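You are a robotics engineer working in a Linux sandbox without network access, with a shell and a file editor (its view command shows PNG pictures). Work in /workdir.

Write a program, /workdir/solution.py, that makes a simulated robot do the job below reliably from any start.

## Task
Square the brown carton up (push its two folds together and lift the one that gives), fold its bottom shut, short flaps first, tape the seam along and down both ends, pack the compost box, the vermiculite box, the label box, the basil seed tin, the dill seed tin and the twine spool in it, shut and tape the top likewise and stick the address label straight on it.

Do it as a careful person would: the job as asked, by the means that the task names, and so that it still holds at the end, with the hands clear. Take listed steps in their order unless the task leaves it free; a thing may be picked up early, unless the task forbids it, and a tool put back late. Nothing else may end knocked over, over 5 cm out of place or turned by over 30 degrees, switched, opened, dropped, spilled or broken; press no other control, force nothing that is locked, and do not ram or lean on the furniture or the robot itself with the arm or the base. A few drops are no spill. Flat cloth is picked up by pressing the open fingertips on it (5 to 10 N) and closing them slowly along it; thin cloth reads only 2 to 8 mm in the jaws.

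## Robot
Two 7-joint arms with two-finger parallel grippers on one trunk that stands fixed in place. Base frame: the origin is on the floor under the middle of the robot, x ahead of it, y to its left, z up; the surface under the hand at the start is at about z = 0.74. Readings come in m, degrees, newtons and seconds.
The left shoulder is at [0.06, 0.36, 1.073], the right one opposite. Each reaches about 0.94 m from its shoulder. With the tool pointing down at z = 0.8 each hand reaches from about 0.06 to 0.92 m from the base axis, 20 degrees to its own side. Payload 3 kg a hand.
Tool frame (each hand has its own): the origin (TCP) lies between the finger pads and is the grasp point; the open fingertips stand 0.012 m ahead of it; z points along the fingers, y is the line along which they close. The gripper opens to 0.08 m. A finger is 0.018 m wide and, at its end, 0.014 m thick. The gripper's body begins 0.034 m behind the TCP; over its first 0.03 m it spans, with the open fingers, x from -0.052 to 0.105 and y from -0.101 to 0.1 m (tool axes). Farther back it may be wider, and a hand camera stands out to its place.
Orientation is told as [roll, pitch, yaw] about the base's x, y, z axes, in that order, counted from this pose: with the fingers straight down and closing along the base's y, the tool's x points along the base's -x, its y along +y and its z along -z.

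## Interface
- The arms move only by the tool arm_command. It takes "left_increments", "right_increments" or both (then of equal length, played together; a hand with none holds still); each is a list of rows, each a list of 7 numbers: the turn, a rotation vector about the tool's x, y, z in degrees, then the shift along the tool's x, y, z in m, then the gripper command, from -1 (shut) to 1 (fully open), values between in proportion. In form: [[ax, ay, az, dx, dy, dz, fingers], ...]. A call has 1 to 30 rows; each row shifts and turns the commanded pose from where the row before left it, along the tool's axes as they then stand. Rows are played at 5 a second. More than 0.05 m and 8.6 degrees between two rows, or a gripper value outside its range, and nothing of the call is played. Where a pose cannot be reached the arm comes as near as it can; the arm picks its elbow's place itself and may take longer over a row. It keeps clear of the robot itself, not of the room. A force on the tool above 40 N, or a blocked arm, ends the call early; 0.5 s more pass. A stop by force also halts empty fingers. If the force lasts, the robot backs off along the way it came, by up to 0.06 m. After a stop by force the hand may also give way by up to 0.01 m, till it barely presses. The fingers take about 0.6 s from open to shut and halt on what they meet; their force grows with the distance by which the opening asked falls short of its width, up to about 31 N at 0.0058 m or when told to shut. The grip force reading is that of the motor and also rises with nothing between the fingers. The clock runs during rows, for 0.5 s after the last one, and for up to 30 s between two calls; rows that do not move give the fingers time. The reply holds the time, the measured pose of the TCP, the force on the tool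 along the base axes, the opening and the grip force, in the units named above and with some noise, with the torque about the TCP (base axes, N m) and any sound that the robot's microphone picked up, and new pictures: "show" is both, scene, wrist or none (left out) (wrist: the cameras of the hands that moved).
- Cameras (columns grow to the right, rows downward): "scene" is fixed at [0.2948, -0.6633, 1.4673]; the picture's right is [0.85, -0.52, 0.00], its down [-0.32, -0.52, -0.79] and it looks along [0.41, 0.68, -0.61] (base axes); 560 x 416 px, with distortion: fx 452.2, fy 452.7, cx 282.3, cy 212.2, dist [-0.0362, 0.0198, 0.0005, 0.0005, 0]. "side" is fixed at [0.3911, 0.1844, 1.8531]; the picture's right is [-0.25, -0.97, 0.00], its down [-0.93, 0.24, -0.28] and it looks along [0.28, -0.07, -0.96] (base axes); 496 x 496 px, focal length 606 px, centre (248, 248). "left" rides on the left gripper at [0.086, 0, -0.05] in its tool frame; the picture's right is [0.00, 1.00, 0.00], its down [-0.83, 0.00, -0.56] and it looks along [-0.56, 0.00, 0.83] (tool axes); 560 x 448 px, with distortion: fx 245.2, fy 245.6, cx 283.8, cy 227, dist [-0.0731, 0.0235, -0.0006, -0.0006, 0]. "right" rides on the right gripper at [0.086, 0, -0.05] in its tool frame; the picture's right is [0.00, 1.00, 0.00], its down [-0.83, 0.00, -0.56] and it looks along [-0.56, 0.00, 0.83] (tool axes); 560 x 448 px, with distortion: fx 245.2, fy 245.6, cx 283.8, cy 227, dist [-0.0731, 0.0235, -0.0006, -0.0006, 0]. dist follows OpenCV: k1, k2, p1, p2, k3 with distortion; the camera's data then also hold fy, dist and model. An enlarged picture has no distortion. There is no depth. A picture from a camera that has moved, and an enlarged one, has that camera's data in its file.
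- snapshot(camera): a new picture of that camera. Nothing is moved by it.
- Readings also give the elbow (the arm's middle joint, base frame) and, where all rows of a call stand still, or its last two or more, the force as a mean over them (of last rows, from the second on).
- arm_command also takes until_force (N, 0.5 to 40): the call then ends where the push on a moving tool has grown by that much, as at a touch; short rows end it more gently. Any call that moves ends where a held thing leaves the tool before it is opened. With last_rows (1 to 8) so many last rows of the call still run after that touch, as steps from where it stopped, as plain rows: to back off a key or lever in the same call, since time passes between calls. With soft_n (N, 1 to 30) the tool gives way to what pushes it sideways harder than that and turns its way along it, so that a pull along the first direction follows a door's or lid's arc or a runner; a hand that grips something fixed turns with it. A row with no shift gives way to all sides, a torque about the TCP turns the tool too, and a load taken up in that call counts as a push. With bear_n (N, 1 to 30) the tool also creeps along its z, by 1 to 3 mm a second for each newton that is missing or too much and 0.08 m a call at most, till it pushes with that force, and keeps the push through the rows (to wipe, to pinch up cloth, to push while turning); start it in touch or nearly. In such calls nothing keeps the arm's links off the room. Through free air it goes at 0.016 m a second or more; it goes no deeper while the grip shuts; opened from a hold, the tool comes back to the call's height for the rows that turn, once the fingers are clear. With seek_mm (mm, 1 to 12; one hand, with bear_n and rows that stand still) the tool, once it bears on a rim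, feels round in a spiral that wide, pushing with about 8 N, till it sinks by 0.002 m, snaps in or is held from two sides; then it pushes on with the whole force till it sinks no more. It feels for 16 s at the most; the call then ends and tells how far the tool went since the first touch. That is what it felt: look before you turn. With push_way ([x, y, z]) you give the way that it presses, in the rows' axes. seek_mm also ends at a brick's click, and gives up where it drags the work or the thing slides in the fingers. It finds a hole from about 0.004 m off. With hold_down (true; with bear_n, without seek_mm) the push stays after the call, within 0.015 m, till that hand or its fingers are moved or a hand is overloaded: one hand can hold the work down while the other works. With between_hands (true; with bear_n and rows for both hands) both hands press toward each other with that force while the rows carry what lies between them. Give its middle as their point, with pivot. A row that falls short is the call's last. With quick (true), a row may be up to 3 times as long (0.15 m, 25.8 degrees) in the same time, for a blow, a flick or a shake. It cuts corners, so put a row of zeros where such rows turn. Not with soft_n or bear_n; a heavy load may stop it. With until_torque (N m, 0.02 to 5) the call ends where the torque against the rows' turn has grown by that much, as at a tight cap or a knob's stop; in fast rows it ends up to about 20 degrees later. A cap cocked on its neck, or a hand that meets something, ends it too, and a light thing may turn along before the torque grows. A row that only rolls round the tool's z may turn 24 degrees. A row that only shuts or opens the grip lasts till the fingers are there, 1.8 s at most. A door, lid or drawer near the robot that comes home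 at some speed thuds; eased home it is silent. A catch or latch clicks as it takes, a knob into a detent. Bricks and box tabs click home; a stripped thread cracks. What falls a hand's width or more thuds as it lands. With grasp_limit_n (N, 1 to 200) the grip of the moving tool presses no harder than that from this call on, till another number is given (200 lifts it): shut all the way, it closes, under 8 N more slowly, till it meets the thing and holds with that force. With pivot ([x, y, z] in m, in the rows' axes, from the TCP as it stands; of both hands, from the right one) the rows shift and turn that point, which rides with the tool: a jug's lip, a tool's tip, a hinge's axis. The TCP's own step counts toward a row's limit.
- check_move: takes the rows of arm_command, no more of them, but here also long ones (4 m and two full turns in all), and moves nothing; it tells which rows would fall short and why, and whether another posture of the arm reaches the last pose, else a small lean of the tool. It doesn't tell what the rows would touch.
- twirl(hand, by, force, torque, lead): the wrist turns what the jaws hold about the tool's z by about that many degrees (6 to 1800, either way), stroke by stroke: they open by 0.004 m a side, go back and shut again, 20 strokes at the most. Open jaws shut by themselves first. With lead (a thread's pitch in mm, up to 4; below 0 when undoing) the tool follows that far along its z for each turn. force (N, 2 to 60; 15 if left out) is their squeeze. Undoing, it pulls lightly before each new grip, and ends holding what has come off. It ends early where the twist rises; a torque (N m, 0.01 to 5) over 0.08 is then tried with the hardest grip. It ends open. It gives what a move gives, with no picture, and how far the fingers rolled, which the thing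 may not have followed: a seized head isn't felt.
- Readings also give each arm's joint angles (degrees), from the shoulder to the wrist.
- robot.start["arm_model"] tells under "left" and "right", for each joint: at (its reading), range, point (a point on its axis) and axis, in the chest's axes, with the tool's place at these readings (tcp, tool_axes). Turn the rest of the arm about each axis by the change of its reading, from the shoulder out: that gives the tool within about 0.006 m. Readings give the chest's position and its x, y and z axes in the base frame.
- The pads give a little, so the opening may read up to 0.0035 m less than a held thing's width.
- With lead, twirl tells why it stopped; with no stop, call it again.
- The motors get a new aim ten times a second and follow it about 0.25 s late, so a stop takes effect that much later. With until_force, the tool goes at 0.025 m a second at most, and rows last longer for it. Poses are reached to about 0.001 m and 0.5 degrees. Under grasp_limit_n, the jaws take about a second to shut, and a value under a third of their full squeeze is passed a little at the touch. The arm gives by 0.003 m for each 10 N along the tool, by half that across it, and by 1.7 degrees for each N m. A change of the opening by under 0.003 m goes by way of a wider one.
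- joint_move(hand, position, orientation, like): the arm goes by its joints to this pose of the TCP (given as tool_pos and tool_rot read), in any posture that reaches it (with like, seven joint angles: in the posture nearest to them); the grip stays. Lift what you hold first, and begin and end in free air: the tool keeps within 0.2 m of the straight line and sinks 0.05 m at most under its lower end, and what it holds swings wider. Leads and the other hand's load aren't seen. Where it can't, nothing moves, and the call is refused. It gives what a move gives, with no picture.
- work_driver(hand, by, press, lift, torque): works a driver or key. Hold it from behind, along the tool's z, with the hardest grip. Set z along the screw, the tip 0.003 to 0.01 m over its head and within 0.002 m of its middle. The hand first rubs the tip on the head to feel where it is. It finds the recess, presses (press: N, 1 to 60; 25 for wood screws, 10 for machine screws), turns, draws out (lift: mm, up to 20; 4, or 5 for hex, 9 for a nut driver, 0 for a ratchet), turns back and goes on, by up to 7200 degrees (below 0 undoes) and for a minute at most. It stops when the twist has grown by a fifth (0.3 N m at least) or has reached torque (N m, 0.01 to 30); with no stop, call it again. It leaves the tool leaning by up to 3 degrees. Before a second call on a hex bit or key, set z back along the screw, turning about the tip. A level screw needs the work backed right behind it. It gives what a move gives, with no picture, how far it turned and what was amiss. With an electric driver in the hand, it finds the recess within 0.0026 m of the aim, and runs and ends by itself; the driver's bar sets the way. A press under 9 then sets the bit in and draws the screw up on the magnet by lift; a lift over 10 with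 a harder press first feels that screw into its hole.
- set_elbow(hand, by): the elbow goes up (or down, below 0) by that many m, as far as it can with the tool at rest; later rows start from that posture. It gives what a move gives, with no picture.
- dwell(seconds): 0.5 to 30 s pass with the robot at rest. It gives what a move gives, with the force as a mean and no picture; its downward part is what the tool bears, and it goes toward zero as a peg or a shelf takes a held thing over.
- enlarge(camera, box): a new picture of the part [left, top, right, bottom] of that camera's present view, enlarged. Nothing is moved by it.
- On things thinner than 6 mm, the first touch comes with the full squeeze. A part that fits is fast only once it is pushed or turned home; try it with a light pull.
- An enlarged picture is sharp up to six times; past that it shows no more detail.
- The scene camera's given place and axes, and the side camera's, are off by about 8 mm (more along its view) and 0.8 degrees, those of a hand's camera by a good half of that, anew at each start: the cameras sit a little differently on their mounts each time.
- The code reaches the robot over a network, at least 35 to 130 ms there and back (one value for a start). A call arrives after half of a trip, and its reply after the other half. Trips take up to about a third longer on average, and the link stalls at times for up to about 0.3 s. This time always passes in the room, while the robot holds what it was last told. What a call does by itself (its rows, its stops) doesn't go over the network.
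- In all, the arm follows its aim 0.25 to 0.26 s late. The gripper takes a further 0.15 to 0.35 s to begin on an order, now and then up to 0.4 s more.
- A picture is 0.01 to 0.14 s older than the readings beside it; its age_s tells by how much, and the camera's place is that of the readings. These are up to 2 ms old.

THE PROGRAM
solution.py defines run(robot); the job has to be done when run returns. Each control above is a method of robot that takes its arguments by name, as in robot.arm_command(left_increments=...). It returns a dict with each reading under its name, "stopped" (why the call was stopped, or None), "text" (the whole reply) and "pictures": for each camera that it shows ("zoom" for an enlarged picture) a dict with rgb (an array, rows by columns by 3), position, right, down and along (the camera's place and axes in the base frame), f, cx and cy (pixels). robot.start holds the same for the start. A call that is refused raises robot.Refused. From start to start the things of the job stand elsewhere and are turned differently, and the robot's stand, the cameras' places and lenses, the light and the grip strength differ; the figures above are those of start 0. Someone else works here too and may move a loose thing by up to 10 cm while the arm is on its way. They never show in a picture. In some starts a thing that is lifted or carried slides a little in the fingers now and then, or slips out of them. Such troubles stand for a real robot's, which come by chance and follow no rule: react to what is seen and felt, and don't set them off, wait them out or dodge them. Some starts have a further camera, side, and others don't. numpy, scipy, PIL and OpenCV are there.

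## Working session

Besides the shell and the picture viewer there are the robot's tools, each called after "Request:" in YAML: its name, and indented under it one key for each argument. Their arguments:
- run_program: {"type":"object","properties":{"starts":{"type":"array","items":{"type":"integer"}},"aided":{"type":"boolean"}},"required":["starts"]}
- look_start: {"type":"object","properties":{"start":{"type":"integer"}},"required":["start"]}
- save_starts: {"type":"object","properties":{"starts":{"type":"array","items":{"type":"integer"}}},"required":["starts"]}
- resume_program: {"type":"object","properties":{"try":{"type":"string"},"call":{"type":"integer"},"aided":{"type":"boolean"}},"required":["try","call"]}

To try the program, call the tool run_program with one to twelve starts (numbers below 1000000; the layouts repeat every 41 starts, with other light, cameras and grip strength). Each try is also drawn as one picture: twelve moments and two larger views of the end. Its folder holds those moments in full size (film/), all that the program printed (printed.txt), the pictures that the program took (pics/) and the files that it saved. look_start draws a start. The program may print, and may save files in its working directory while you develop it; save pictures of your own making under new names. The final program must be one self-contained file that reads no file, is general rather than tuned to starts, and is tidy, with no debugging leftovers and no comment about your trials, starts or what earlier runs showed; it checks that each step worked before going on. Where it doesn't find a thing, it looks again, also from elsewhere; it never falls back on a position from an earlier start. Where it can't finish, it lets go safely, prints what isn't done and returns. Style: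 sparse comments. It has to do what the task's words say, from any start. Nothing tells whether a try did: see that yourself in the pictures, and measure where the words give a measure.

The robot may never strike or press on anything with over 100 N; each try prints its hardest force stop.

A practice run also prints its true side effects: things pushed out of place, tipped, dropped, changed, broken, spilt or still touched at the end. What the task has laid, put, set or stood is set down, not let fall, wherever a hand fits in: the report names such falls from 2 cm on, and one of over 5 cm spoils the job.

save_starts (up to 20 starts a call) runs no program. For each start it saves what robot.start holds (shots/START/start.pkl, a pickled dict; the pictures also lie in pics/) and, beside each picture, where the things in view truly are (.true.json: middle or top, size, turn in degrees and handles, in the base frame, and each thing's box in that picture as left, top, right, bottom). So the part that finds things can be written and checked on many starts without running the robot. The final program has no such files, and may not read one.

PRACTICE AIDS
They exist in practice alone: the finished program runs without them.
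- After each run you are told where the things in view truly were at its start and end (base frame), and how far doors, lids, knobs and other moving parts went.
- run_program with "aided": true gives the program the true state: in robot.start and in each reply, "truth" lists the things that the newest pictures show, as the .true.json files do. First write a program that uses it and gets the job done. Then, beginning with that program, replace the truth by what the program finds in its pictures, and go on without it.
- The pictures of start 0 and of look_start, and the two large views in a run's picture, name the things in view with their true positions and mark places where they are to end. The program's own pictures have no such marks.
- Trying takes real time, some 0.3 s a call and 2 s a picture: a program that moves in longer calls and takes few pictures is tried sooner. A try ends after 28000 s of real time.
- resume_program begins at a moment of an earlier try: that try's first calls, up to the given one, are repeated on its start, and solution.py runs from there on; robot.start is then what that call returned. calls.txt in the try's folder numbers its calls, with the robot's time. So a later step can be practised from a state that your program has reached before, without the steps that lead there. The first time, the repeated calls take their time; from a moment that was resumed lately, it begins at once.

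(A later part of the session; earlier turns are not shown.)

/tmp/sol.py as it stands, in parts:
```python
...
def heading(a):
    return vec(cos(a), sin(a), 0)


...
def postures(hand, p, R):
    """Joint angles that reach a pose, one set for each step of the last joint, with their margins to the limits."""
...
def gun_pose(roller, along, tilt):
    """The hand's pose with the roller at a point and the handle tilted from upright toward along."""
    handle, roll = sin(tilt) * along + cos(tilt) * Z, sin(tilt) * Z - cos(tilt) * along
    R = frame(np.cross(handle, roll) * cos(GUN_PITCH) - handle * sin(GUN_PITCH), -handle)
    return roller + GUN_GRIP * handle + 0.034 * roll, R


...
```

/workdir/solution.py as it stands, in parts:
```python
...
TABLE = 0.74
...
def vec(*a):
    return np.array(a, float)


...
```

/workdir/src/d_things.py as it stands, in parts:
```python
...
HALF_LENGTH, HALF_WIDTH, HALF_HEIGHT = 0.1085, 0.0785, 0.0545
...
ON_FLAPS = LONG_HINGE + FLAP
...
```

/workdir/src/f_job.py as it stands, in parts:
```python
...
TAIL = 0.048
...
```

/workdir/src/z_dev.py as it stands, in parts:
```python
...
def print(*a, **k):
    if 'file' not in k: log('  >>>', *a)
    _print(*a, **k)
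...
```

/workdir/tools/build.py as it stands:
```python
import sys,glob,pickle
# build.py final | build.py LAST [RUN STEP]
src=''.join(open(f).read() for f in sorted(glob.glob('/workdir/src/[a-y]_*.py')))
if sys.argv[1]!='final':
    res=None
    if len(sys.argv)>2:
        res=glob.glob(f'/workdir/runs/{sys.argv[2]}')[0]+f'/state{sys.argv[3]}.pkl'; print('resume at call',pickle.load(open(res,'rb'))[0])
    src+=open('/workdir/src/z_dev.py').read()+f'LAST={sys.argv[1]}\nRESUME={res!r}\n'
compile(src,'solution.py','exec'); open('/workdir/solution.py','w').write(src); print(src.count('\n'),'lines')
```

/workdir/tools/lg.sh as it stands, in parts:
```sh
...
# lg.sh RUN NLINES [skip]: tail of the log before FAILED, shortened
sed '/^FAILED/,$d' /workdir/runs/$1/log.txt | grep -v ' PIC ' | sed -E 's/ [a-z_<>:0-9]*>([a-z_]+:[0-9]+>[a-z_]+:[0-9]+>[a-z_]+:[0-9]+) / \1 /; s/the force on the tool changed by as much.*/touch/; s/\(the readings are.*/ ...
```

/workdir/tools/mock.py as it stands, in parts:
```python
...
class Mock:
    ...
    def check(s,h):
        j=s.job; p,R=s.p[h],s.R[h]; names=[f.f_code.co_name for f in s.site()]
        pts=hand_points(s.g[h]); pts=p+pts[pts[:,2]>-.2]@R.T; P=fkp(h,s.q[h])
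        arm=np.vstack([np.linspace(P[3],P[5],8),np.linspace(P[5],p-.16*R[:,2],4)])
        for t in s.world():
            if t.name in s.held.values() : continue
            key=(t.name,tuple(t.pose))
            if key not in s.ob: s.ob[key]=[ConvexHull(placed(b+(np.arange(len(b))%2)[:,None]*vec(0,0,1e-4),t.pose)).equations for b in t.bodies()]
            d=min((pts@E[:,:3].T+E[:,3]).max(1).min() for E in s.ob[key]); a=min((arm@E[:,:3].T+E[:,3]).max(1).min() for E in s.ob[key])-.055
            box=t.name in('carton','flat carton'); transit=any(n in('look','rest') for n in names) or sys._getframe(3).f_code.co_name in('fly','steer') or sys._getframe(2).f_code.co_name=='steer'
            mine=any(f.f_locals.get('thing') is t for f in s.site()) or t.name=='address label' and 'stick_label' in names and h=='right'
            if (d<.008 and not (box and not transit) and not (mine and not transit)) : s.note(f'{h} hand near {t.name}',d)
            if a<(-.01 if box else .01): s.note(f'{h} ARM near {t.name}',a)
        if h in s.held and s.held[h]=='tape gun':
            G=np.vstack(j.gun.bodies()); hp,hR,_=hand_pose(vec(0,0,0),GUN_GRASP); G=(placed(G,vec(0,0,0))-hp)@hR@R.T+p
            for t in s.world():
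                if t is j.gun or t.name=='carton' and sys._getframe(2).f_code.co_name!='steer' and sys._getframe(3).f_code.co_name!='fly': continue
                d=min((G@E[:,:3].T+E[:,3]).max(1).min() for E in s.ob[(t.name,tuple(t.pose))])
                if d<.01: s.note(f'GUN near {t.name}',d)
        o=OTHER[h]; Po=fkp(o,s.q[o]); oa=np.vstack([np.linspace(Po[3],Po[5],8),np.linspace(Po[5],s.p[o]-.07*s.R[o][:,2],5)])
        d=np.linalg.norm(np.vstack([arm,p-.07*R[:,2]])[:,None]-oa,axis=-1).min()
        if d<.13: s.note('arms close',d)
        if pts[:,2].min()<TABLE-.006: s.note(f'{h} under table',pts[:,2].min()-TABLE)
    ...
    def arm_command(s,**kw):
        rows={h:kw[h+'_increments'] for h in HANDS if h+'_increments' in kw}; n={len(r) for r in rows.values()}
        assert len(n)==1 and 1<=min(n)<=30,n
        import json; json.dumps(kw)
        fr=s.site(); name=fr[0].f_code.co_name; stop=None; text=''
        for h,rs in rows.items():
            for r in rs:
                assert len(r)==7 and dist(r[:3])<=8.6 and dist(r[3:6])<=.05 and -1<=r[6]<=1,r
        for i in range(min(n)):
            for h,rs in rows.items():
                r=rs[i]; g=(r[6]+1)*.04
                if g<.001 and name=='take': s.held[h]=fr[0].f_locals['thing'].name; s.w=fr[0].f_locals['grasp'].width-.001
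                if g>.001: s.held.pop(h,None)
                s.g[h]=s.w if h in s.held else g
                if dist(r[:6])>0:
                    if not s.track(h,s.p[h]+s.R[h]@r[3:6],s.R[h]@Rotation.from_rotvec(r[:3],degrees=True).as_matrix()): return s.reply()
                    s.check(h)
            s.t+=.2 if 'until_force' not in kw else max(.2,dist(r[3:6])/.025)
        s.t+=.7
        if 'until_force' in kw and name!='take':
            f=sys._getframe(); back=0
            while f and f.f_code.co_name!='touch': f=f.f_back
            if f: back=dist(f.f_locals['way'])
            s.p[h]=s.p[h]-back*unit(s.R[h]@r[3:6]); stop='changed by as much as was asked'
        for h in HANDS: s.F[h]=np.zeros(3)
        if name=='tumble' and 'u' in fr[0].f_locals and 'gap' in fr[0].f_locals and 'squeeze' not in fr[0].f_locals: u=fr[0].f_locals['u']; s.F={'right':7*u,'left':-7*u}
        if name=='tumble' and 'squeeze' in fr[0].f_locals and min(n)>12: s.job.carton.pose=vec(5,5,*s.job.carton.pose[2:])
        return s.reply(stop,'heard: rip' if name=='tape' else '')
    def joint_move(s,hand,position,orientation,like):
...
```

```bash
cd /workdir && sed -i "s/'heard: rip' if name=='tape' else ''/'heard: rip' if name in('tape','roll') else ''/" tools/mock.py && python3 tools/mock.py -v 0 5 7 9
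```

```text
   find the things 20 15
   square the carton 65 96
   stand it on end 81 128
   shut and tape its bottom 164 317
   turn it over 195 379
   pack the goods 272 556
   shut and tape its top 355 740
   stick the label on 390 804
   put things back 391 806
0 done 391 calls 806 s; cpu 10
     195 pack:1661>open_top:1658>splay:1456 left hand near carton 0.008 
     195 pack:1661>open_top:1658>splay:1456 right hand near carton 0.008 
     368 stick_label:1720 left hand near carton -0.017 
     387 stick_label:1730>measure:1105 left hand near carton -0.01 
   find the things 20 15
   square the carton 65 99
   stand it on end 80 129
   shut and tape its bottom 164 321
   turn it over 195 382
   pack the goods 270 548
   shut and tape its top 353 732
   stick the label on 388 795
   put things back 389 797
5 done 389 calls 797 s; cpu 9
     25 square_up:1368>bring_flat:1298>put_aside:1231>take:1152 GUN near flat carton 0.003 
     195 pack:1661>open_top:1658>splay:1456 left hand near carton 0.008 
     195 pack:1661>open_top:1658>splay:1456 right hand near carton 0.008 
     366 stick_label:1720 left hand near carton -0.017 
     385 stick_label:1730>measure:1105 left hand near carton -0.01 
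   find the things 20 15
   square the carton 87 137
   stand it on end 104 172
   shut and tape its bottom 188 363
   turn it over 218 422
   pack the goods 295 597
   shut and tape its top 379 784
   stick the label on 414 846
   put things back 430 870
7 done 430 calls 870 s; cpu 13
     46 >clear_zones:1273>put_aside:1230>draw_out:1262>approach:1136 left hand near leaflet 0.004 
     48 1304>clear_zones:1273>put_aside:1230>draw_out:1263>drag:1237 left hand near leaflet 0.005 
     49 1304>clear_zones:1273>put_aside:1230>draw_out:1263>drag:1240 left hand near leaflet 0.004 
     50 1304>clear_zones:1273>put_aside:1230>draw_out:1263>drag:1242 left hand near leaflet 0.004 
     77 square_up:1369>open_flat:1362>rest:1027 left JUMP -108.0 (array([0.363, 0.195, 1.013]), array([  33.,  -13.,  -14.,  145., -148.,  -29.,  113.]), array([ 81., -82., -66., 167., -69.,  64.,   5.]))
     90 stand_up:1430>tumble:1409 left margin 0.824 (array([0.312, 0.196, 1.018]), array([  48.,  -26.,   -2.,  152.,  158.,  -33., -190.]))
     98 stand_up:1430>tumble:1421 left JUMP -139.539 (array([0.359, 0.127, 0.954]), array([ 121.,  -23.,  -81.,  138.,  160.,  -29., -184.]), array([-18., -35.,  55., 161.,  69.,  51., -73.]))
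     218 pack:1661>open_top:1658>splay:1456 left hand near carton 0.008 
     218 pack:1661>open_top:1658>splay:1456 right hand near carton 0.008 
     241 pack:1665>pack_one:1676>take:1151 left hand near leaflet 0.006 
     242 pack:1665>pack_one:1676>take:1152 left hand near leaflet 0.006 
     392 stick_label:1720 left hand near carton -0.017 
     411 stick_label:1730>measure:1105 left hand near carton -0.01 
   find the things 20 15
   square the carton 65 101
   stand it on end 80 131
   shut and tape its bottom 164 322
   turn it over 195 384
   pack the goods 271 550
   shut and tape its top 354 733
   stick the label on 389 795
   put things back 405 819
9 done 405 calls 819 s; cpu 13
     72 stand_up:1432>tumble:1410 right hand near address label 0.005 
     195 pack:1661>open_top:1658>splay:1456 left hand near carton 0.008 
     195 pack:1661>open_top:1658>splay:1456 right hand near carton 0.008 
     210 pack:1665>pack_one:1681 arms close 0.121 
     367 stick_label:1720 left hand near carton -0.017 
     386 stick_label:1730>measure:1105 left hand near carton -0.01 
     397 put_back:1282>set_down:1190 GUN near carton 0.007 
```

```bash
cd /workdir && sed -n '1720p;1105p' /tmp/sol.py; python3 - <<'E'
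import re
s=open('/tmp/sol.py').read().split('\n')
print('\n'.join(s[1712:1732]))
E
```

```text
        views = self.look({h: (*looking(level(middle + 0.29 * SIDE[h] * Y, max(1.14, middle[2] + 0.33)),
        arms.travel({'left': outer_tip_at(spot - 0.04 * u + 0.05 * Z, R, 0.03)}, self.height())

        R = leaning(-u, 25)
        arms.fly({'right': [pinching(spot - 0.057 * u + 0.14 * Z, -u, 90)]}, hold=4)
        self.look({'left': looking(spot - 0.26 * u + 0.24 * Z, spot - 0.057 * u + 0.07 * Z, w)})
        arms.move('right', shifted(lowering(75), 0.02 * Z), step=0.01, hold=2)
        arms.move('right', lowering(75), step=0.004, hold=2)
        arms.move('right', *map(lowering, steps(70, 14, -5)), hold=2)
        arms.travel({'left': outer_tip_at(spot - 0.04 * u + 0.05 * Z, R, 0.03)}, self.height())
        arms.move('left', outer_tip_at(spot - 0.04 * u + 0.008 * Z, R), step=0.02)
        arms.move('left', outer_tip_at(spot - 0.04 * u - 0.003 * Z, R), step=0.004, hold=2)
        arms.grip('right', 0.012, 5)
        arms.shift('right', 0.04 * u, step=0.004)
        arms.shift('right', 0.1 * Z + 0.08 * u)
        for ahead in (0.047, 0.025, 0.005, -0.015, -0.035, -0.05):
            arms.move('left', *arms.by('left', 0.015 * Z), outer_tip_at(spot - ahead * u + 0.01 * Z, R))
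            arms.move('left', outer_tip_at(spot - ahead * u - 0.003 * Z, R), step=0.005, hold=2)
        arms.shift('left', 0.03 * Z)
        self.measure()

    # ------------------------------------------------------------ the whole
```

```bash
cd /workdir && sed -i "s/key=(t.name,tuple(t.pose))/key=(t.name,tuple(t.pose),getattr(t,'middle',0))/; s/s.ob\[(t.name,tuple(t.pose))\]/s.ob[(t.name,tuple(t.pose),getattr(t,'middle',0))]/" tools/mock.py && python3 tools/mock.py 0 && python3 tools/build.py 12
```

```text
0 done 391 calls 806 s; cpu 9
1876 lines
```

Request:
run_program:
  starts: [0,5,7,9]
  aided: true

```text
start 0: the program ran to its end; ended at 438 s after 343 calls; force stops 0; side effects: kit carton back bottom is still touched; kit gun is still touched; picture: runs/049_start0/film.png
truly, at the start (base frame, m): brown carton middle [0.634, 0.004, 0.742], turned -86.0 degrees; compost box middle [0.635, 0.193, 0.76], turned 109.0 degrees; brown carton inside top [0.589, 0.001, 0.818], turned -86.0 degrees; vermiculite box middle [0.852, 0.389, 0.758], turned -154.0 degrees; label box middle [0.634, 0.453, 0.75], turned -50.0 degrees; basil seed tin middle [0.6, 0.285, 0.752], turned -125.0 degrees; dill seed tin middle [0.766, 0.424, 0.752], turned 13.0 degrees; twine spool middle [0.725, 0.318, 0.76], turned -132.0 degrees; address label middle [0.89, -0.315, 0.815], turned -108.0 degrees; brown carton back wall middle [0.644, -0.146, 0.751], turned to 178.0 degrees (shut 90.0, open 0.0); brown carton back bottom flap middle [0.555, -0.151, 0.751], turned to 0.0 degrees (shut 90.0, open 0.0); brown carton right wall middle [0.646, -0.176, 0.744], turned to 2.0 degrees (shut 90.0, open 0.0); brown carton right bottom flap middle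 [0.561, -0.181, 0.744], turned to -0.0 degrees (shut 90.0, open 0.0); brown carton back top flap middle [0.732, -0.14, 0.751], turned to 0.0 degrees (shut 90.0, open 0.0); brown carton right top flap middle [0.73, -0.17, 0.744], turned to -0.0 degrees (shut 90.0, open 0.0); brown carton front bottom flap middle [0.545, -0.002, 0.742], turned to 0.0 degrees (shut 90.0, open 0.0)
truly, at the end (base frame, m): brown carton middle [0.401, -0.075, 0.866], turned -56.0 degrees; compost box middle [0.635, 0.193, 0.76], turned 109.0 degrees; brown carton inside top [0.465, -0.032, 0.911], turned -56.0 degrees; vermiculite box middle [0.852, 0.389, 0.758], turned -154.0 degrees; label box middle [0.634, 0.453, 0.75], turned -50.0 degrees; basil seed tin middle [0.6, 0.285, 0.752], turned -125.0 degrees; dill seed tin middle [0.766, 0.424, 0.752], turned 13.0 degrees; twine spool middle [0.725, 0.318, 0.76], turned -132.0 degrees; address label middle [0.89, -0.315, 0.815], turned -108.0 degrees; brown carton back bottom flap middle [0.498, -0.012, 0.917], turned to 90.3 degrees (shut 90.0, open 0.0); brown carton back wall middle [0.53, 0.009, 0.866], turned to 90.9 degrees (shut 90.0, open 0.0); red tape gun middle [0.622, -0.29, 1.137], turned -172.0 degrees; brown carton right bottom flap middle [0.504, -0.09, 0.913], turned to 90.0 degrees (shut 90.0, open 0.0); brown carton left bottom flap middle [0.427, 0.024, 0.913], turned to 90.0 degrees (shut 90.0, open 0.0); brown carton front bottom flap middle [0.433, -0.054, 0.917], turned to 89.9 degrees (shut 90.0, open 0.0); brown carton right wall middle [0.525, -0.122, 0.866], turned to 89.1 degrees (shut 90.0, open 0.0)
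truly, parts that move: brown carton back wall turns from 90 (shut) to 0 (open) degrees: 178 at the start, 46.3 to 178 on the way, 90.9 at the end; brown carton back bottom flap turns from 90 (shut) to 0 (open) degrees: 0 at the start, -70.3 to 90.3 on the way, 90.3 at the end; brown carton right wall turns from 90 (shut) to 0 (open) degrees: 2 at the start, 2 to 133.7 on the way, 89.1 at the end; brown carton right bottom flap turns from 90 (shut) to 0 (open) degrees: -0 at the start, -0 to 142.5 on the way, 90 at the end; brown carton back top flap turns from 90 (shut) to 0 (open) degrees: 0 at the start, -0.1 to 0.7 on the way, 0.7 at the end; brown carton right top flap turns from 90 (shut) to 0 (open) degrees: -0 at the start, -0 to -0 on the way, -0 at the end; brown carton front bottom flap turns from 90 (shut) to 0 (open) degrees: 0 at the start, -69.5 to 90.3 on the way, 89.9 at the end; brown carton left bottom flap turns from 90 (shut) to 0 (open) degrees: 0 at the start, 0 to 142.9 on the way, 90 at the end
Trouble: the roller did not follow the seam.
Trouble: the roller did not follow the seam.
Trouble: the roller did not follow the seam.
Trouble: the right arm did not get into its posture.
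Trouble: the right arm did not get into its posture.
Trouble: the right arm did not get into its posture.
FAILED shut and tape its bottom Failed('it did not work out')

start 5: the program ran to its end; ended at 562 s after 329 calls; force stops 1, the hardest at 45 N; side effects: kit carton back bottom is still touched; picture: runs/049_start5/film.png
truly, at the start (base frame, m): brown carton middle [0.615, 0.093, 0.742], turned -123.0 degrees; compost box middle [0.553, 0.302, 0.76], turned 68.0 degrees; brown carton inside top [0.577, 0.117, 0.819], turned -123.0 degrees; vermiculite box middle [0.759, 0.279, 0.758], turned -174.0 degrees; label box middle [0.805, 0.406, 0.75], turned 3.0 degrees; basil seed tin middle [0.689, 0.479, 0.752], turned 44.0 degrees; dill seed tin middle [0.552, 0.437, 0.752], turned -117.0 degrees; twine spool middle [0.784, 0.521, 0.76], turned -145.0 degrees; address label middle [0.846, -0.278, 0.815], turned -107.0 degrees; brown carton back top flap middle [0.607, -0.082, 0.751], turned to 0.1 degrees (shut 90.0, open 0.0); brown carton back wall middle [0.533, -0.033, 0.751], turned to 178.0 degrees (shut 90.0, open 0.0); brown carton right wall middle [0.517, -0.058, 0.744], turned to 2.0 degrees (shut 90.0, open 0.0); brown carton front top flap middle [0.689, 0.044, 0.742], turned to 0.0 degrees (shut 90.0, open 0.0); brown carton left top flap middle [0.703, 0.071, 0.749], turned to 0.0 degrees (shut 90.0, open 0.0); brown carton left wall middle [0.631, 0.118, 0.749], turned to 2.0 degrees (shut 90.0, open 0.0); brown carton back bottom flap middle [0.459, 0.016, 0.751], turned to 0.0 degrees (shut 90.0, open 0.0)
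truly, at the end (base frame, m): brown carton middle [0.417, -0.075, 0.866], turned -48.0 degrees; compost box middle [0.553, 0.302, 0.76], turned 68.0 degrees; brown carton inside top [0.474, -0.024, 0.911], turned -48.0 degrees; vermiculite box middle [0.759, 0.279, 0.758], turned -174.0 degrees; label box middle [0.805, 0.406, 0.75], turned 3.0 degrees; basil seed tin middle [0.689, 0.479, 0.752], turned 44.0 degrees; dill seed tin middle [0.552, 0.437, 0.752], turned -117.0 degrees; twine spool middle [0.784, 0.521, 0.76], turned -145.0 degrees; address label middle [0.846, -0.278, 0.815], turned -107.0 degrees; brown carton back bottom flap middle [0.505, 0.0, 0.917], turned to 90.0 degrees (shut 90.0, open 0.0); brown carton back wall middle [0.533, 0.025, 0.866], turned to 90.9 degrees (shut 90.0, open 0.0); brown carton left bottom flap middle [0.429, 0.026, 0.913], turned to 89.7 degrees (shut 90.0, open 0.0); brown carton right bottom flap middle [0.521, -0.076, 0.913], turned to 89.7 degrees (shut 90.0, open 0.0); brown carton front bottom flap middle [0.445, -0.05, 0.917], turned to 89.5 degrees (shut 90.0, open 0.0); brown carton left wall middle [0.404, 0.055, 0.866], turned to 89.1 degrees (shut 90.0, open 0.0); brown carton right wall middle [0.546, -0.105, 0.866], turned to 89.1 degrees (shut 90.0, open 0.0)
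truly, parts that move: brown carton back top flap turns from 90 (shut) to 0 (open) degrees: 0.1 at the start, 0.1 to 1 on the way, 1 at the end; brown carton back wall turns from 90 (shut) to 0 (open) degrees: 178 at the start, 46.2 to 178 on the way, 90.9 at the end; brown carton right wall turns from 90 (shut) to 0 (open) degrees: 2 at the start, 2 to 133.8 on the way, 89.1 at the end; brown carton front top flap turns from 90 (shut) to 0 (open) degrees: 0 at the start, 0 to 1.2 on the way, 0.6 at the end; brown carton left top flap turns from 90 (shut) to 0 (open) degrees: 0 at the start, 0 to 0 on the way, 0 at the end; brown carton left wall turns from 90 (shut) to 0 (open) degrees: 2 at the start, 2 to 89.8 on the way, 89.1 at the end; brown carton back bottom flap turns from 90 (shut) to 0 (open) degrees: 0 at the start, -68.1 to 90.3 on the way, 90 at the end; brown carton left bottom flap turns from 90 (shut) to 0 (open) degrees: 0 at the start, 0 to 141.1 on the way, 89.7 at the end
Trouble: stopped in row 4 (left hand): the force on the tool passed its limit at 45 N (the readings are from after the stop).
Trouble: the roller did not follow the seam.
Trouble: the roller did not follow the seam.
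Trouble: the roller did not follow the seam.
Trouble: the roller did not follow the seam.
Trouble: stopped in row 6 (right hand): the held thing left the tool.
FAILED shut and tape its bottom Failed('it did not work out')

start 7: the program ran to its end; ended at 350 s after 265 calls; force stops 1, the hardest at 40 N; side effects: kit gun is still touched; picture: runs/049_start7/film.png
truly, at the start (base frame, m): brown carton middle [0.611, 0.082, 0.742], turned -98.0 degrees; compost box middle [0.471, 0.304, 0.76], turned 108.0 degrees; brown carton inside top [0.567, 0.088, 0.818], turned -98.0 degrees; vermiculite box middle [0.874, 0.296, 0.758], turned -1.0 degrees; label box middle [0.52, 0.45, 0.75], turned -28.0 degrees; basil seed tin middle [0.743, 0.433, 0.752], turned -117.0 degrees; dill seed tin middle [0.57, 0.265, 0.752], turned 75.0 degrees; twine spool middle [0.606, 0.375, 0.76], turned -169.0 degrees; address label middle [0.774, -0.361, 0.815], turned -75.0 degrees; brown carton back bottom flap middle [0.504, -0.055, 0.751], turned to 0.0 degrees (shut 90.0, open 0.0); brown carton back wall middle [0.592, -0.067, 0.751], turned to 178.0 degrees (shut 90.0, open 0.0); brown carton front bottom flap middle [0.523, 0.094, 0.742], turned to 0.0 degrees (shut 90.0, open 0.0); brown carton back top flap middle [0.68, -0.078, 0.751], turned to 0.0 degrees (shut 90.0, open 0.0); brown carton left bottom flap middle [0.531, 0.123, 0.748], turned to 0.0 degrees (shut 90.0, open 0.0); brown carton left wall middle [0.615, 0.112, 0.748], turned to 2.0 degrees (shut 90.0, open 0.0); brown carton front top flap middle [0.699, 0.07, 0.742], turned to 0.0 degrees (shut 90.0, open 0.0)
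truly, at the end (base frame, m): brown carton middle [0.367, -0.069, 0.866], turned -55.0 degrees; compost box middle [0.471, 0.304, 0.76], turned 108.0 degrees; brown carton inside top [0.43, -0.025, 0.911], turned -55.0 degrees; vermiculite box middle [0.828, 0.326, 0.758], turned 0.0 degrees; label box middle [0.52, 0.45, 0.75], turned -28.0 degrees; basil seed tin middle [0.743, 0.433, 0.752], turned -117.0 degrees; dill seed tin middle [0.57, 0.265, 0.752], turned 75.0 degrees; twine spool middle [0.606, 0.375, 0.76], turned -169.0 degrees; address label middle [0.774, -0.361, 0.815], turned -75.0 degrees; brown carton back bottom flap middle [0.463, -0.005, 0.917], turned to 90.3 degrees (shut 90.0, open 0.0); brown carton back wall middle [0.495, 0.017, 0.866], turned to 91.2 degrees (shut 90.0, open 0.0); red tape gun middle [0.589, -0.288, 1.136], turned -161.0 degrees; brown carton left bottom flap middle [0.391, 0.03, 0.913], turned to 90.0 degrees (shut 90.0, open 0.0); brown carton front bottom flap middle [0.398, -0.047, 0.917], turned to 90.3 degrees (shut 90.0, open 0.0); brown carton left wall middle [0.37, 0.062, 0.866], turned to 88.8 degrees (shut 90.0, open 0.0); brown carton right wall middle [0.492, -0.114, 0.866], turned to 88.8 degrees (shut 90.0, open 0.0)
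truly, parts that move: brown carton back bottom flap turns from 90 (shut) to 0 (open) degrees: 0 at the start, -70.1 to 90.3 on the way, 90.3 at the end; brown carton back wall turns from 90 (shut) to 0 (open) degrees: 178 at the start, 47 to 178 on the way, 91.2 at the end; brown carton front bottom flap turns from 90 (shut) to 0 (open) degrees: 0 at the start, -68.6 to 90.3 on the way, 90.3 at the end; brown carton back top flap turns from 90 (shut) to 0 (open) degrees: 0 at the start, -0.6 to 1 on the way, 1 at the end; brown carton left bottom flap turns from 90 (shut) to 0 (open) degrees: 0 at the start, 0 to 148.8 on the way, 90 at the end; brown carton left wall turns from 90 (shut) to 0 (open) degrees: 2 at the start, 2 to 95 on the way, 88.8 at the end; brown carton front top flap turns from 90 (shut) to 0 (open) degrees: 0 at the start, 0 to 1.9 on the way, 0.6 at the end; brown carton right bottom flap turns from 90 (shut) to 0 (open) degrees: -0 at the start, -0 to 145.4 on the way, 90 at the end
Trouble: stopped in row 7 (left hand): the force on the tool passed its limit at 40 N (the readings are from after the stop).
Trouble: the roller did not follow the seam.
Trouble: stopped in row 4 (left hand): the arm was blocked (hand on something outside).
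Trouble: stopped in row 4 (left hand): the arm was blocked.
Trouble: the right arm did not get into its posture.
Trouble: the right arm did not get into its posture.
Trouble: the right arm did not get into its posture.
FAILED shut and tape its bottom Failed('it did not work out')

start 9: the program ran to its end; ended at 366 s after 301 calls; force stops 0; side effects: kit carton front bottom is still touched; kit gun is still touched; picture: runs/049_start9/film.png
truly, at the start (base frame, m): brown carton middle [0.655, 0.029, 0.742], turned 163.0 degrees; compost box middle [0.48, 0.283, 0.76], turned -25.0 degrees; brown carton inside top [0.668, 0.071, 0.818], turned 163.0 degrees; vermiculite box middle [0.562, 0.397, 0.758], turned 34.0 degrees; label box middle [0.741, 0.434, 0.75], turned -97.0 degrees; basil seed tin middle [0.672, 0.252, 0.752], turned 76.0 degrees; dill seed tin middle [0.527, 0.51, 0.752], turned 123.0 degrees; twine spool middle [0.589, 0.299, 0.76], turned -178.0 degrees; address label middle [0.809, -0.262, 0.815], turned -63.0 degrees; brown carton right bottom flap middle [0.507, 0.161, 0.744], turned to -0.0 degrees (shut 90.0, open 0.0); brown carton back bottom flap middle [0.537, 0.157, 0.751], turned to 0.0 degrees (shut 90.0, open 0.0); brown carton back top flap middle [0.486, -0.014, 0.751], turned to 0.0 degrees (shut 90.0, open 0.0); brown carton front top flap middle [0.629, -0.057, 0.742], turned to 0.0 degrees (shut 90.0, open 0.0); brown carton left top flap middle [0.659, -0.061, 0.748], turned to 0.0 degrees (shut 90.0, open 0.0); brown carton right wall middle [0.482, 0.08, 0.744], turned to 2.0 degrees (shut 90.0, open 0.0); brown carton back wall middle [0.511, 0.071, 0.751], turned to 178.0 degrees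 (shut 90.0, open 0.0)
truly, at the end (base frame, m): brown carton middle [0.525, 0.009, 0.866], turned 125.0 degrees; compost box middle [0.48, 0.283, 0.76], turned -25.0 degrees; brown carton inside top [0.462, -0.035, 0.911], turned 125.0 degrees; vermiculite box middle [0.562, 0.397, 0.758], turned 34.0 degrees; label box middle [0.741, 0.434, 0.75], turned -97.0 degrees; basil seed tin middle [0.672, 0.252, 0.752], turned 76.0 degrees; dill seed tin middle [0.527, 0.51, 0.752], turned 123.0 degrees; twine spool middle [0.589, 0.299, 0.76], turned -178.0 degrees; address label middle [0.809, -0.262, 0.815], turned -63.0 degrees; brown carton front bottom flap middle [0.493, -0.013, 0.917], turned to 90.2 degrees (shut 90.0, open 0.0); red tape gun middle [0.619, -0.287, 1.136], turned 175.0 degrees; brown carton left bottom flap middle [0.501, -0.091, 0.913], turned to 89.9 degrees (shut 90.0, open 0.0); brown carton back bottom flap middle [0.43, -0.057, 0.917], turned to 89.8 degrees (shut 90.0, open 0.0); brown carton left wall middle [0.523, -0.123, 0.866], turned to 89.6 degrees (shut 90.0, open 0.0); brown carton front top flap middle [0.524, 0.008, 0.778], turned to 1.3 degrees (shut 90.0, open 0.0); brown carton back wall middle [0.398, -0.079, 0.866], turned to 90.4 degrees (shut 90.0, open 0.0)
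truly, parts that move: brown carton right bottom flap turns from 90 (shut) to 0 (open) degrees: -0 at the start, -0 to 142 on the way, 89.9 at the end; brown carton back bottom flap turns from 90 (shut) to 0 (open) degrees: 0 at the start, -69 to 90.3 on the way, 89.8 at the end; brown carton back top flap turns from 90 (shut) to 0 (open) degrees: 0 at the start, 0 to 0.5 on the way, 0.5 at the end; brown carton front top flap turns from 90 (shut) to 0 (open) degrees: 0 at the start, 0 to 1.5 on the way, 1.3 at the end; brown carton left top flap turns from 90 (shut) to 0 (open) degrees: 0 at the start, 0 to 0 on the way, 0 at the end; brown carton right wall turns from 90 (shut) to 0 (open) degrees: 2 at the start, 2 to 132.4 on the way, 89.6 at the end; brown carton back wall turns from 90 (shut) to 0 (open) degrees: 178 at the start, 47.6 to 178 on the way, 90.4 at the end; brown carton left wall turns from 90 (shut) to 0 (open) degrees: 2 at the start, 2 to 90.6 on the way, 89.6 at the end
Trouble: the roller did not follow the seam.
Trouble: the roller did not follow the seam.
Trouble: the right arm did not get into its posture.
Trouble: the right arm did not get into its posture.
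Trouble: the right arm did not get into its posture.
Trouble: the right arm did not get into its posture.
FAILED shut and tape its bottom Failed('it did not work out')
```

```bash
cd /workdir; for s in 0 9; do echo == $s; awk '/===== 3/{p=1} p' runs/049_start$s/log.txt | awk '/>>>/{print; exit} {print}' | grep -v ' PIC ' | sed -E 's/ [a-z_<>:0-9]*>([a-z_]+:[0-9]+>[a-z_]+:[0-9]+) / \1 /; s/the force on the tool changed by as much.*/touch/' | tail -n 34 | cut -c1-200; done
```

```text
== 0
109 210.2 seal:1552>take:1150 |r [0.612,-0.414,0.838] F[0.2,-1.0,0.4] g0.060 q[-118,-55,117,118,33,49,-90]
110 214.2 seal:1552>take:1151 |r [0.613,-0.414,0.774] F[0.3,0.7,0.8] g0.060 q[-123,-60,124,116,38,44,-90]
111 216.4 take:1152>grip:279 |r [0.613,-0.414,0.774] F[-1.5,1.1,3.1] g0.022 q[-123,-60,124,116,38,44,-90]
    hub [5.0, 0.8, 1.9] {'yaw': -109.0, 'tilt': 0}
113 218.0 seal:1552>take:1158 |r [0.612,-0.413,0.844] F[-1.2,0.2,-3.4] g0.022 q[-118,-54,116,118,34,49,-91]
114 219.6 seal:1556>tape:1581 |r [0.611,-0.413,1.004] F[0.1,0.3,-4.3] g0.022 q[-106,-45,96,116,23,64,-91]
    hub [nan, nan, nan] {'yaw': -109.0, 'tilt': 1}
116 221.8 tape:1583>steer:312 |r [0.614,-0.372,1.04] F[-0.4,0.0,-4.8] g0.022 q[-106,-10,102,120,12,57,-68]
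117 223.7 tape:1583>steer:312 |r [0.616,-0.331,1.078] F[-0.5,-0.2,-4.8] g0.022 q[-98,30,102,129,-13,41,-36]
118 225.5 tape:1583>steer:312 |r [0.619,-0.282,1.124] F[0.2,-0.5,-4.5] g0.022 q[-94,56,98,139,-47,14,2]
119 227.0 tape:1583>steer:312 |r [0.626,-0.275,1.064] F[0.7,-0.6,-4.7] g0.022 q[-85,62,81,136,-76,-4,31]
    hub [5.8, 0.6, 2.5] {'yaw': 123.0, 'tilt': 90}
121 229.0 tape:1590>roll:1577 |r [0.602,-0.24,1.016] F[0.0,-0.5,-3.9] g0.022 q[-72,43,66,142,-61,-26,25]
122 231.6 tape:1591>touch:289 |r [0.594,-0.228,1.016] F[0.3,-0.1,-3.5] g0.022 q[-71,41,68,145,-53,-28,19] 
      ! ["stopped in row 10 (right hand): touch
123 233.4 tape:1595>roll:1577 |r [0.593,-0.225,1.015] F[3.5,-4.2,-4.0] g0.022 q[-71,41,68,146,-50,-28,16] 
      ! ['heard: rip']
124 236.3 tape:1595>roll:1577 |r [0.592,-0.225,1.056] F[2.2,-3.2,-4.6] g0.022 q[-79,41,78,146,-53,-22,21] 
      ! ['heard: rip']
125 241.1 tape:1598>roll:1577 |r [0.565,-0.185,1.096] F[0.7,-0.9,2.2] g0.022 q[-89,22,94,150,-47,-28,24] 
      ! ['heard: rip']
126 242.5 tape:1600>press:283 |r [0.565,-0.184,1.096] F[-0.3,-0.5,1.9] g0.022 q[-89,22,94,150,-47,-28,24]
127 246.6 tape:1601>press:283 |r [0.532,-0.135,1.096] F[0.9,-0.1,1.0] g0.022 q[-98,14,111,155,-36,-33,24] 
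      ! ['heard: rip, rip']
128 248.0 tape:1605>hold_aside:1628 |l [0.423,0.028,0.95] F[0.2,0.0,0.0] g0.080 q[-60,13,92,153,-40,0,13]
129 251.9 tape:1605>hold_aside:1629 |l [0.516,0.006,0.939] F[-0.4,0.3,0.5] g0.080 q[-36,73,84,106,-40,75,-86]
130 254.3 hold_flaps:1503>press:283 |l [0.518,0.004,0.934] F[-4.0,7.1,15.1] g0.079 q[-35,74,83,106,-40,74,-87]
131 257.2 tape:1610>press:283 |r [0.506,-0.096,1.106] F[0.7,0.2,1.3] g0.022 q[-111,14,138,159,-8,-32,4] 
      ! ['heard: rip, rip']
132 260.6 tape:1610>press:283 |r [0.472,-0.045,1.114] F[1.3,-1.1,2.5] g0.022 q[-117,12,164,157,26,-32,-22] 
      ! ['heard: rip']
133 261.4 tape:1610>press:283 |r [0.469,-0.041,1.114] F[-0.6,0.3,0.4] g0.022 q[-117,12,165,157,30,-32,-25] 
      ! ['right hand out of reach, approached as far as the arm can: row 1 (row 1: joint 3, 6 at its end (1 is at the shoulder); short by 0.0 m and 0.0 degrees)']
  >>> Trouble: the roller did not follow the seam.
== 9
    follow tape gun True [0.5995, -0.4154, 37.4283] [0.99, 0.94] err(mm,deg) [0.5, -0.4] 0.4 tilt 0 age 0 
108 210.7 seal:1552>take:1150 |r [0.621,-0.376,0.836] F[0.2,0.2,0.0] g0.060 q[-122,-62,114,105,41,72,-62]
109 214.2 seal:1552>take:1151 |r [0.621,-0.377,0.771] F[0.1,0.1,-0.2] g0.060 q[-125,-67,120,103,45,68,-61]
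110 218.4 take:1152>grip:279 |r [0.62,-0.377,0.771] F[-0.6,0.6,-0.6] g0.022 q[-125,-67,120,103,45,67,-61]
    hub [-1.6, -5.5, -3.9] {'yaw': -143.0, 'tilt': 0}
112 220.0 seal:1552>take:1158 |r [0.62,-0.378,0.843] F[0.4,0.3,-4.3] g0.022 q[-121,-61,114,106,40,72,-62]
113 221.6 seal:1556>tape:1581 |r [0.621,-0.376,1.002] F[0.5,0.0,-3.8] g0.022 q[-115,-52,100,101,30,86,-62]
    hub [-1.4, -5.4, -3.8] {'yaw': -142.0, 'tilt': 0}
115 223.7 tape:1583>steer:312 |r [0.621,-0.341,1.045] F[-0.9,0.4,-4.1] g0.022 q[-106,-17,102,116,26,64,-49]
116 225.7 tape:1583>steer:312 |r [0.621,-0.313,1.079] F[-0.8,0.2,-4.6] g0.022 q[-99,23,103,129,-2,39,-26]
117 227.4 tape:1583>steer:312 |r [0.621,-0.278,1.121] F[0.1,0.3,-3.5] g0.022 q[-94,52,99,139,-40,13,2]
118 229.0 tape:1583>steer:312 |r [0.627,-0.274,1.064] F[-0.1,-0.6,-3.9] g0.022 q[-85,64,82,137,-70,-1,23]
    hub [-1.0, -5.3, -3.1] {'yaw': 125.0, 'tilt': 90}
120 230.9 tape:1590>roll:1577 |r [0.603,-0.239,1.015] F[-0.6,0.1,-4.8] g0.022 q[-72,44,66,142,-62,-26,25]
121 233.4 tape:1591>touch:289 |r [0.595,-0.228,1.016] F[0.1,0.4,-4.4] g0.022 q[-71,42,68,144,-56,-27,20] 
      ! ['heard: rip', "stopped in row 9 (right hand): touch
122 235.2 tape:1595>roll:1577 |r [0.594,-0.224,1.015] F[2.2,-4.0,-4.2] g0.022 q[-71,42,68,146,-52,-27,16]
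123 238.0 tape:1595>roll:1577 |r [0.593,-0.223,1.056] F[2.4,-3.3,-4.2] g0.022 q[-79,42,78,146,-55,-21,21] 
      ! ['heard: rip']
124 242.9 tape:1598>roll:1577 |r [0.567,-0.186,1.097] F[1.7,-3.6,3.3] g0.022 q[-89,22,93,150,-48,-28,23] 
      ! ['heard: rip']
125 244.2 tape:1600>press:283 |r [0.565,-0.184,1.097] F[0.7,-1.5,2.0] g0.022 q[-88,22,93,150,-48,-28,24]
126 248.8 tape:1601>press:283 |r [0.53,-0.135,1.096] F[-0.3,-0.4,1.7] g0.022 q[-97,14,110,155,-37,-33,24] 
      ! ['heard: rip, rip']
127 250.2 tape:1605>hold_aside:1628 |l [0.42,0.026,0.95] F[-0.1,1.0,0.0] g0.080 q[-69,8,110,156,2,-2,-18]
128 254.2 tape:1605>hold_aside:1629 |l [0.514,0.004,0.938] F[0.7,-1.2,0.0] g0.080 q[-34,60,76,108,-26,67,-94]
129 256.6 hold_flaps:1503>press:283 |l [0.515,0.004,0.934] F[-1.0,0.5,14.7] g0.080 q[-33,60,76,108,-26,67,-94]
130 259.4 tape:1610>press:283 |r [0.505,-0.097,1.105] F[-0.1,0.7,1.7] g0.022 q[-110,14,136,159,-12,-32,5] 
      ! ['heard: rip, rip']
131 262.8 tape:1610>press:283 |r [0.471,-0.048,1.113] F[0.2,-0.5,3.1] g0.022 q[-118,13,164,158,24,-32,-21] 
      ! ['heard: rip']
132 263.6 tape:1610>press:283 |r [0.47,-0.046,1.113] F[-0.8,-0.6,0.6] g0.022 q[-118,12,165,158,25,-32,-22] 
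      ! ['right hand out of reach, approached as far as the arm can: row 1 (row 1: joint 3, 6 at its end (1 is at the shoulder); short by 0.003 m and 1.0 degrees)']
  >>> Trouble: the roller did not follow the seam.
```

```bash
cd /workdir
cat > tmp/man.py <<'E'
import glob,sys
exec(''.join(open(f).read() for f in sorted(glob.glob('/workdir/src/[a-y]_*.py'))))
np.set_printoptions(precision=0,suppress=True,linewidth=200)
for H in (ON_FLAPS,HALF_HEIGHT):
  middle=vec(.46,-.035,TABLE+H); u=heading(-55); top=middle+HALF_HEIGHT*Z; first,last=top+HALF_LENGTH*u,top-HALF_LENGTH*u
  at=lambda e,a,up,t: gun_pose(e-a*u+up*Z,-u,t)
  for nm,P in (('pre',at(first,-.07,0,-28)),('E1',at(first,-.012,-TAIL,-28)),('c',at(first,-.012,.012,-28)),('.07',at(first,.07,.012,-10)),('.14',at(first,.14,.012,15)),('end',at(last,0,.012,40)),('E2',at(last,.012,-TAIL,65))):
    q,m=postures('right',*P); k=(q[:,1]>=0); q,m=q[k],m[k]
    print(H,nm,(P[0]*100),(P[1][:,2]*100))
    o=np.argsort(q[:,4]); 
    for t in range(-160,161,30):
        i=np.abs(q[:,4]-t).argmin() if len(q) else None
        if i is not None and abs(q[i,4]-t)<15: print('     ',q[i],round(m[i]))
E
python3 tmp/man.py | head -70; for s in 7 9; do grep -E 'tape:' runs/045_start$s/log.txt | grep '|r' | sed -E 's/.* ([a-z]+:[0-9]+) \|r/\1/' | head -22| cut -c1-100; done
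```

```text
0.126 pre [ 63. -28. 106.] [ 63.  68. -37.]
      [ -76.   55.   80.  115. -153.  -16.  116.] 3
      [ -76.   51.   74.  119. -129.  -18.   92.] 15
      [ -72.   41.   65.  125. -101.  -26.   68.] 7
      [-85.  65.  82. 137. -70.  -2.  23.] 31
      [-86.  59.  84. 142. -41.  -6.  -1.] 27
      [-87.  58.  90. 145.  -9.  -7. -28.] 26
      [-86.  58.  96. 145.  19.  -7. -52.] 26
      [-86.  56. 100. 141.  51.  -5. -79.] 28
      [ -86.   47.  100.  136.   78.    2. -100.] 35
      [  98.   20. -102.  137.  111.   61.  -94.] 53
      [ -77.   63.   96.  117.  140.  -17. -175.] 16
0.126 E1 [ 59. -23. 102.] [ 63.  68. -37.]
      [ -77.   63.   81.  125. -159.   -4.  116.] 3
      [ -79.   69.   79.  131. -130.    0.   80.] 30
      [ -86.   99.   83.  139. -114.   25.   44.] 0
      [-66.  37.  61. 142. -62. -32.  29.] 1
      [-76.  50.  74. 148. -41. -23.   2.] 10
      [-79.  58.  83. 151. -11. -20. -28.] 13
      [-79.  65.  92. 151.  21. -21. -58.] 12
      [-77.  74.  98. 146.  49. -25. -88.] 8
      [ -86.   21.   96.  139.  114.   24. -121.] 50
      [ -77.   54.   92.  128.  140.   -2. -169.] 24
0.126 c [ 59. -23. 108.] [ 63.  68. -37.]
      [ -79.   54.   86.  124. -150.   -9.  116.] 3
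      [ -80.   55.   83.  128. -129.   -8.   92.] 25
      [ -85.   76.   87.  137. -103.   11.   53.] 23
      [-80.  41.  78. 141. -70. -21.  38.] 12
      [-85.  49.  87. 148. -39. -15.   5.] 18
      [-85.  53.  94. 151.  -9. -14. -22.] 19
      [-85.  56. 100. 150.  18. -14. -46.] 19
      [-82.  60. 105. 146.  50. -16. -76.] 17
      [ -74.   79.  109.  138.   76.  -32. -112.] 1
      [ 148.   12. -142.  141.  110.   45.  -97.] 16
      [  96.   77. -104.  148.  139.   97.  -67.] 22
0.126 .07 [ 52. -12. 110.] [ 70.  58. -42.]
      [ -82.   57.  103.  144. -130.   20.   89.] 30
      [-109.   14.  127.  157.  -25.  -33.   14.] 0
      [-95.  21. 118. 159.  -9. -31.  -4.] 2
      [-81.  33. 114. 158.  20. -32. -34.] 1
      [ 123.   94. -107.  155.  138.   79.  -61.] 5
0.126 .14 [ 43.   0. 112.] [ 81.  43. -41.]
      [ -56.   72.  112.  152. -129.   69.   71.] 27
      [ 146.   46. -115.  154.  -40.  -32.   56.] 1
      [ 157.   34. -115.  158.   -9.  -27.   23.] 6
      [ 164.   27. -115.  158.   12.  -27.    2.] 0
      [ 149.   82. -101.  147.  121.   35.  -67.] 15
      [ 156.   44. -105.  137.  140.    6. -112.] 8
0.126 end [ 35.  13. 109.] [ 90.  30. -32.]
      [ -11.   98.  103.  145. -160.  119.   41.] 1
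      [ -19.   62.  104.  142. -130.   99.   65.] 34
      [-154.    9. -138.  137.  -98.   43.   86.] 10
      [ 160.   48. -105.  138.  -70.    6.   80.] 4
      [ 158.   58. -102.  143.  -39.   -2.   56.] 6
      [158.  61. -98. 146.  -9.  -4.  32.] 6
      [158.  63. -92. 145.  20.  -3.   8.] 6
      [157.  67. -88. 142.  50.  -1. -16.] 7
      [157.  85. -89. 137.  82.  15. -37.] 7
      [143.  41. -69. 123. 108. -29. -88.] 4
      [ 146.   53.  -79.  117.  139.  -20. -115.] 13
0.126 E2 [31. 19. 98.] [ 96.  21. -18.]
      [   6.   84.   84.  134. -161.  125.   41.] 3
      [  12.   53.   77.  131. -131.  109.   62.] 33
      [  71.   17.   11.  128. -103.   72.   77.] 42
      [149.  52. -77. 128. -69.  28.  74.] 15
      [154.  71. -83. 132. -40.  14.  56.] 10
      [155.  81. -82. 135. -11.  10.  35.] 9
      [157.  89. -79. 134.  20.  10.  11.] 7
      [158.  99. -79. 132.  45.  15.  -7.] 0
0.0545 pre [ 63. -28.  99.] [ 63.  68. -37.]
134 253.2 tempt:1616>tape:1452><genexpr>:1452>take:1090>approach:1079>travel:333 |r [0.574,-0.42,0.8
136 254.1 attempt:1616>tape:1452><genexpr>:1452>take:1093 |r [0.574,-0.42,0.837] F[-0.1,0.8,0.0] g0.
137 257.3 attempt:1616>tape:1452><genexpr>:1452>take:1094 |r [0.574,-0.422,0.773] F[0.4,-0.1,0.5] g0
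138 259.5 attempt:1616>tape:1452><genexpr>:1452>take:1095>grip:277 |r [0.574,-0.422,0.773] F[-0.1,-1
139 260.8 attempt:1616>tape:1452><genexpr>:1452>take:1099 |r [0.575,-0.42,0.844] F[0.8,-0.2,-3.9] g0
140 262.4 attempt:1616>tape:1454 |r [0.575,-0.421,1.004] F[-0.3,0.0,-5.2] g0.022 q[-88,-21,85,134,-5
141 265.3 attempt:1616>tape:1461>steer:298 |r [0.575,-0.353,1.061] F[0.0,0.3,-3.9] g0.022 q[-102,39,
142 267.0 attempt:1616>tape:1461>steer:298 |r [0.577,-0.293,1.11] F[0.0,-1.5,-4.9] g0.022 q[-99,64,1
143 268.6 attempt:1616>tape:1461>steer:298 |r [0.577,-0.259,1.139] F[-0.1,0.2,-4.6] g0.022 q[-96,68,
144 269.7 attempt:1616>tape:1461>steer:298 |r [0.578,-0.251,1.146] F[-0.4,0.8,-3.7] g0.022 q[-95,63,
145 272.1 attempt:1616>tape:1465 |r [0.549,-0.208,1.036] F[0.3,0.1,-3.5] g0.022 q[-88,77,88,145,-131
146 274.7 attempt:1616>tape:1466 |r [0.539,-0.193,1.036] F[-0.4,0.1,-4.0] g0.022 q[-87,79,89,146,-13
147 276.5 attempt:1616>tape:1470 |r [0.536,-0.189,1.035] F[3.0,-3.3,-4.0] g0.022 q[-87,80,89,147,-13
148 279.4 attempt:1616>tape:1471 |r [0.536,-0.189,1.08] F[2.4,-2.9,-3.3] g0.022 q[-88,76,95,147,-125
149 282.4 attempt:1616>tape:1472 |r [0.53,-0.18,1.096] F[0.2,-0.7,-5.1] g0.022 q[-88,75,98,148,-122,
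150 283.8 attempt:1616>tape:1474>press:281 |r [0.529,-0.179,1.094] F[0.5,-0.4,1.7] g0.022 q[-88,76,9
151 287.7 attempt:1616>tape:1475>press:281 |r [0.497,-0.13,1.094] F[0.3,-1.1,2.4] g0.022 q[-83,78,10
155 298.0 attempt:1616>tape:1487>press:281 |r [0.47,-0.091,1.103] F[1.2,-0.2,2.9] g0.022 q[-78,73,10
156 301.4 attempt:1616>tape:1487>press:281 |r [0.437,-0.04,1.112] F[0.1,-0.1,3.7] g0.022 q[-71,66,11
157 305.0 attempt:1616>tape:1487>press:281 |r [0.399,0.015,1.113] F[0.4,-1.5,3.5] g0.022 q[-60,56,11
158 308.5 attempt:1616>tape:1487>press:281 |r [0.361,0.072,1.106] F[0.1,-0.4,0.5] g0.022 q[-47,43,11
159 312.1 attempt:1616>tape:1487>press:281 |r [0.325,0.128,1.092] F[-0.4,0.9,3.6] g0.022 q[-31,27,11
```

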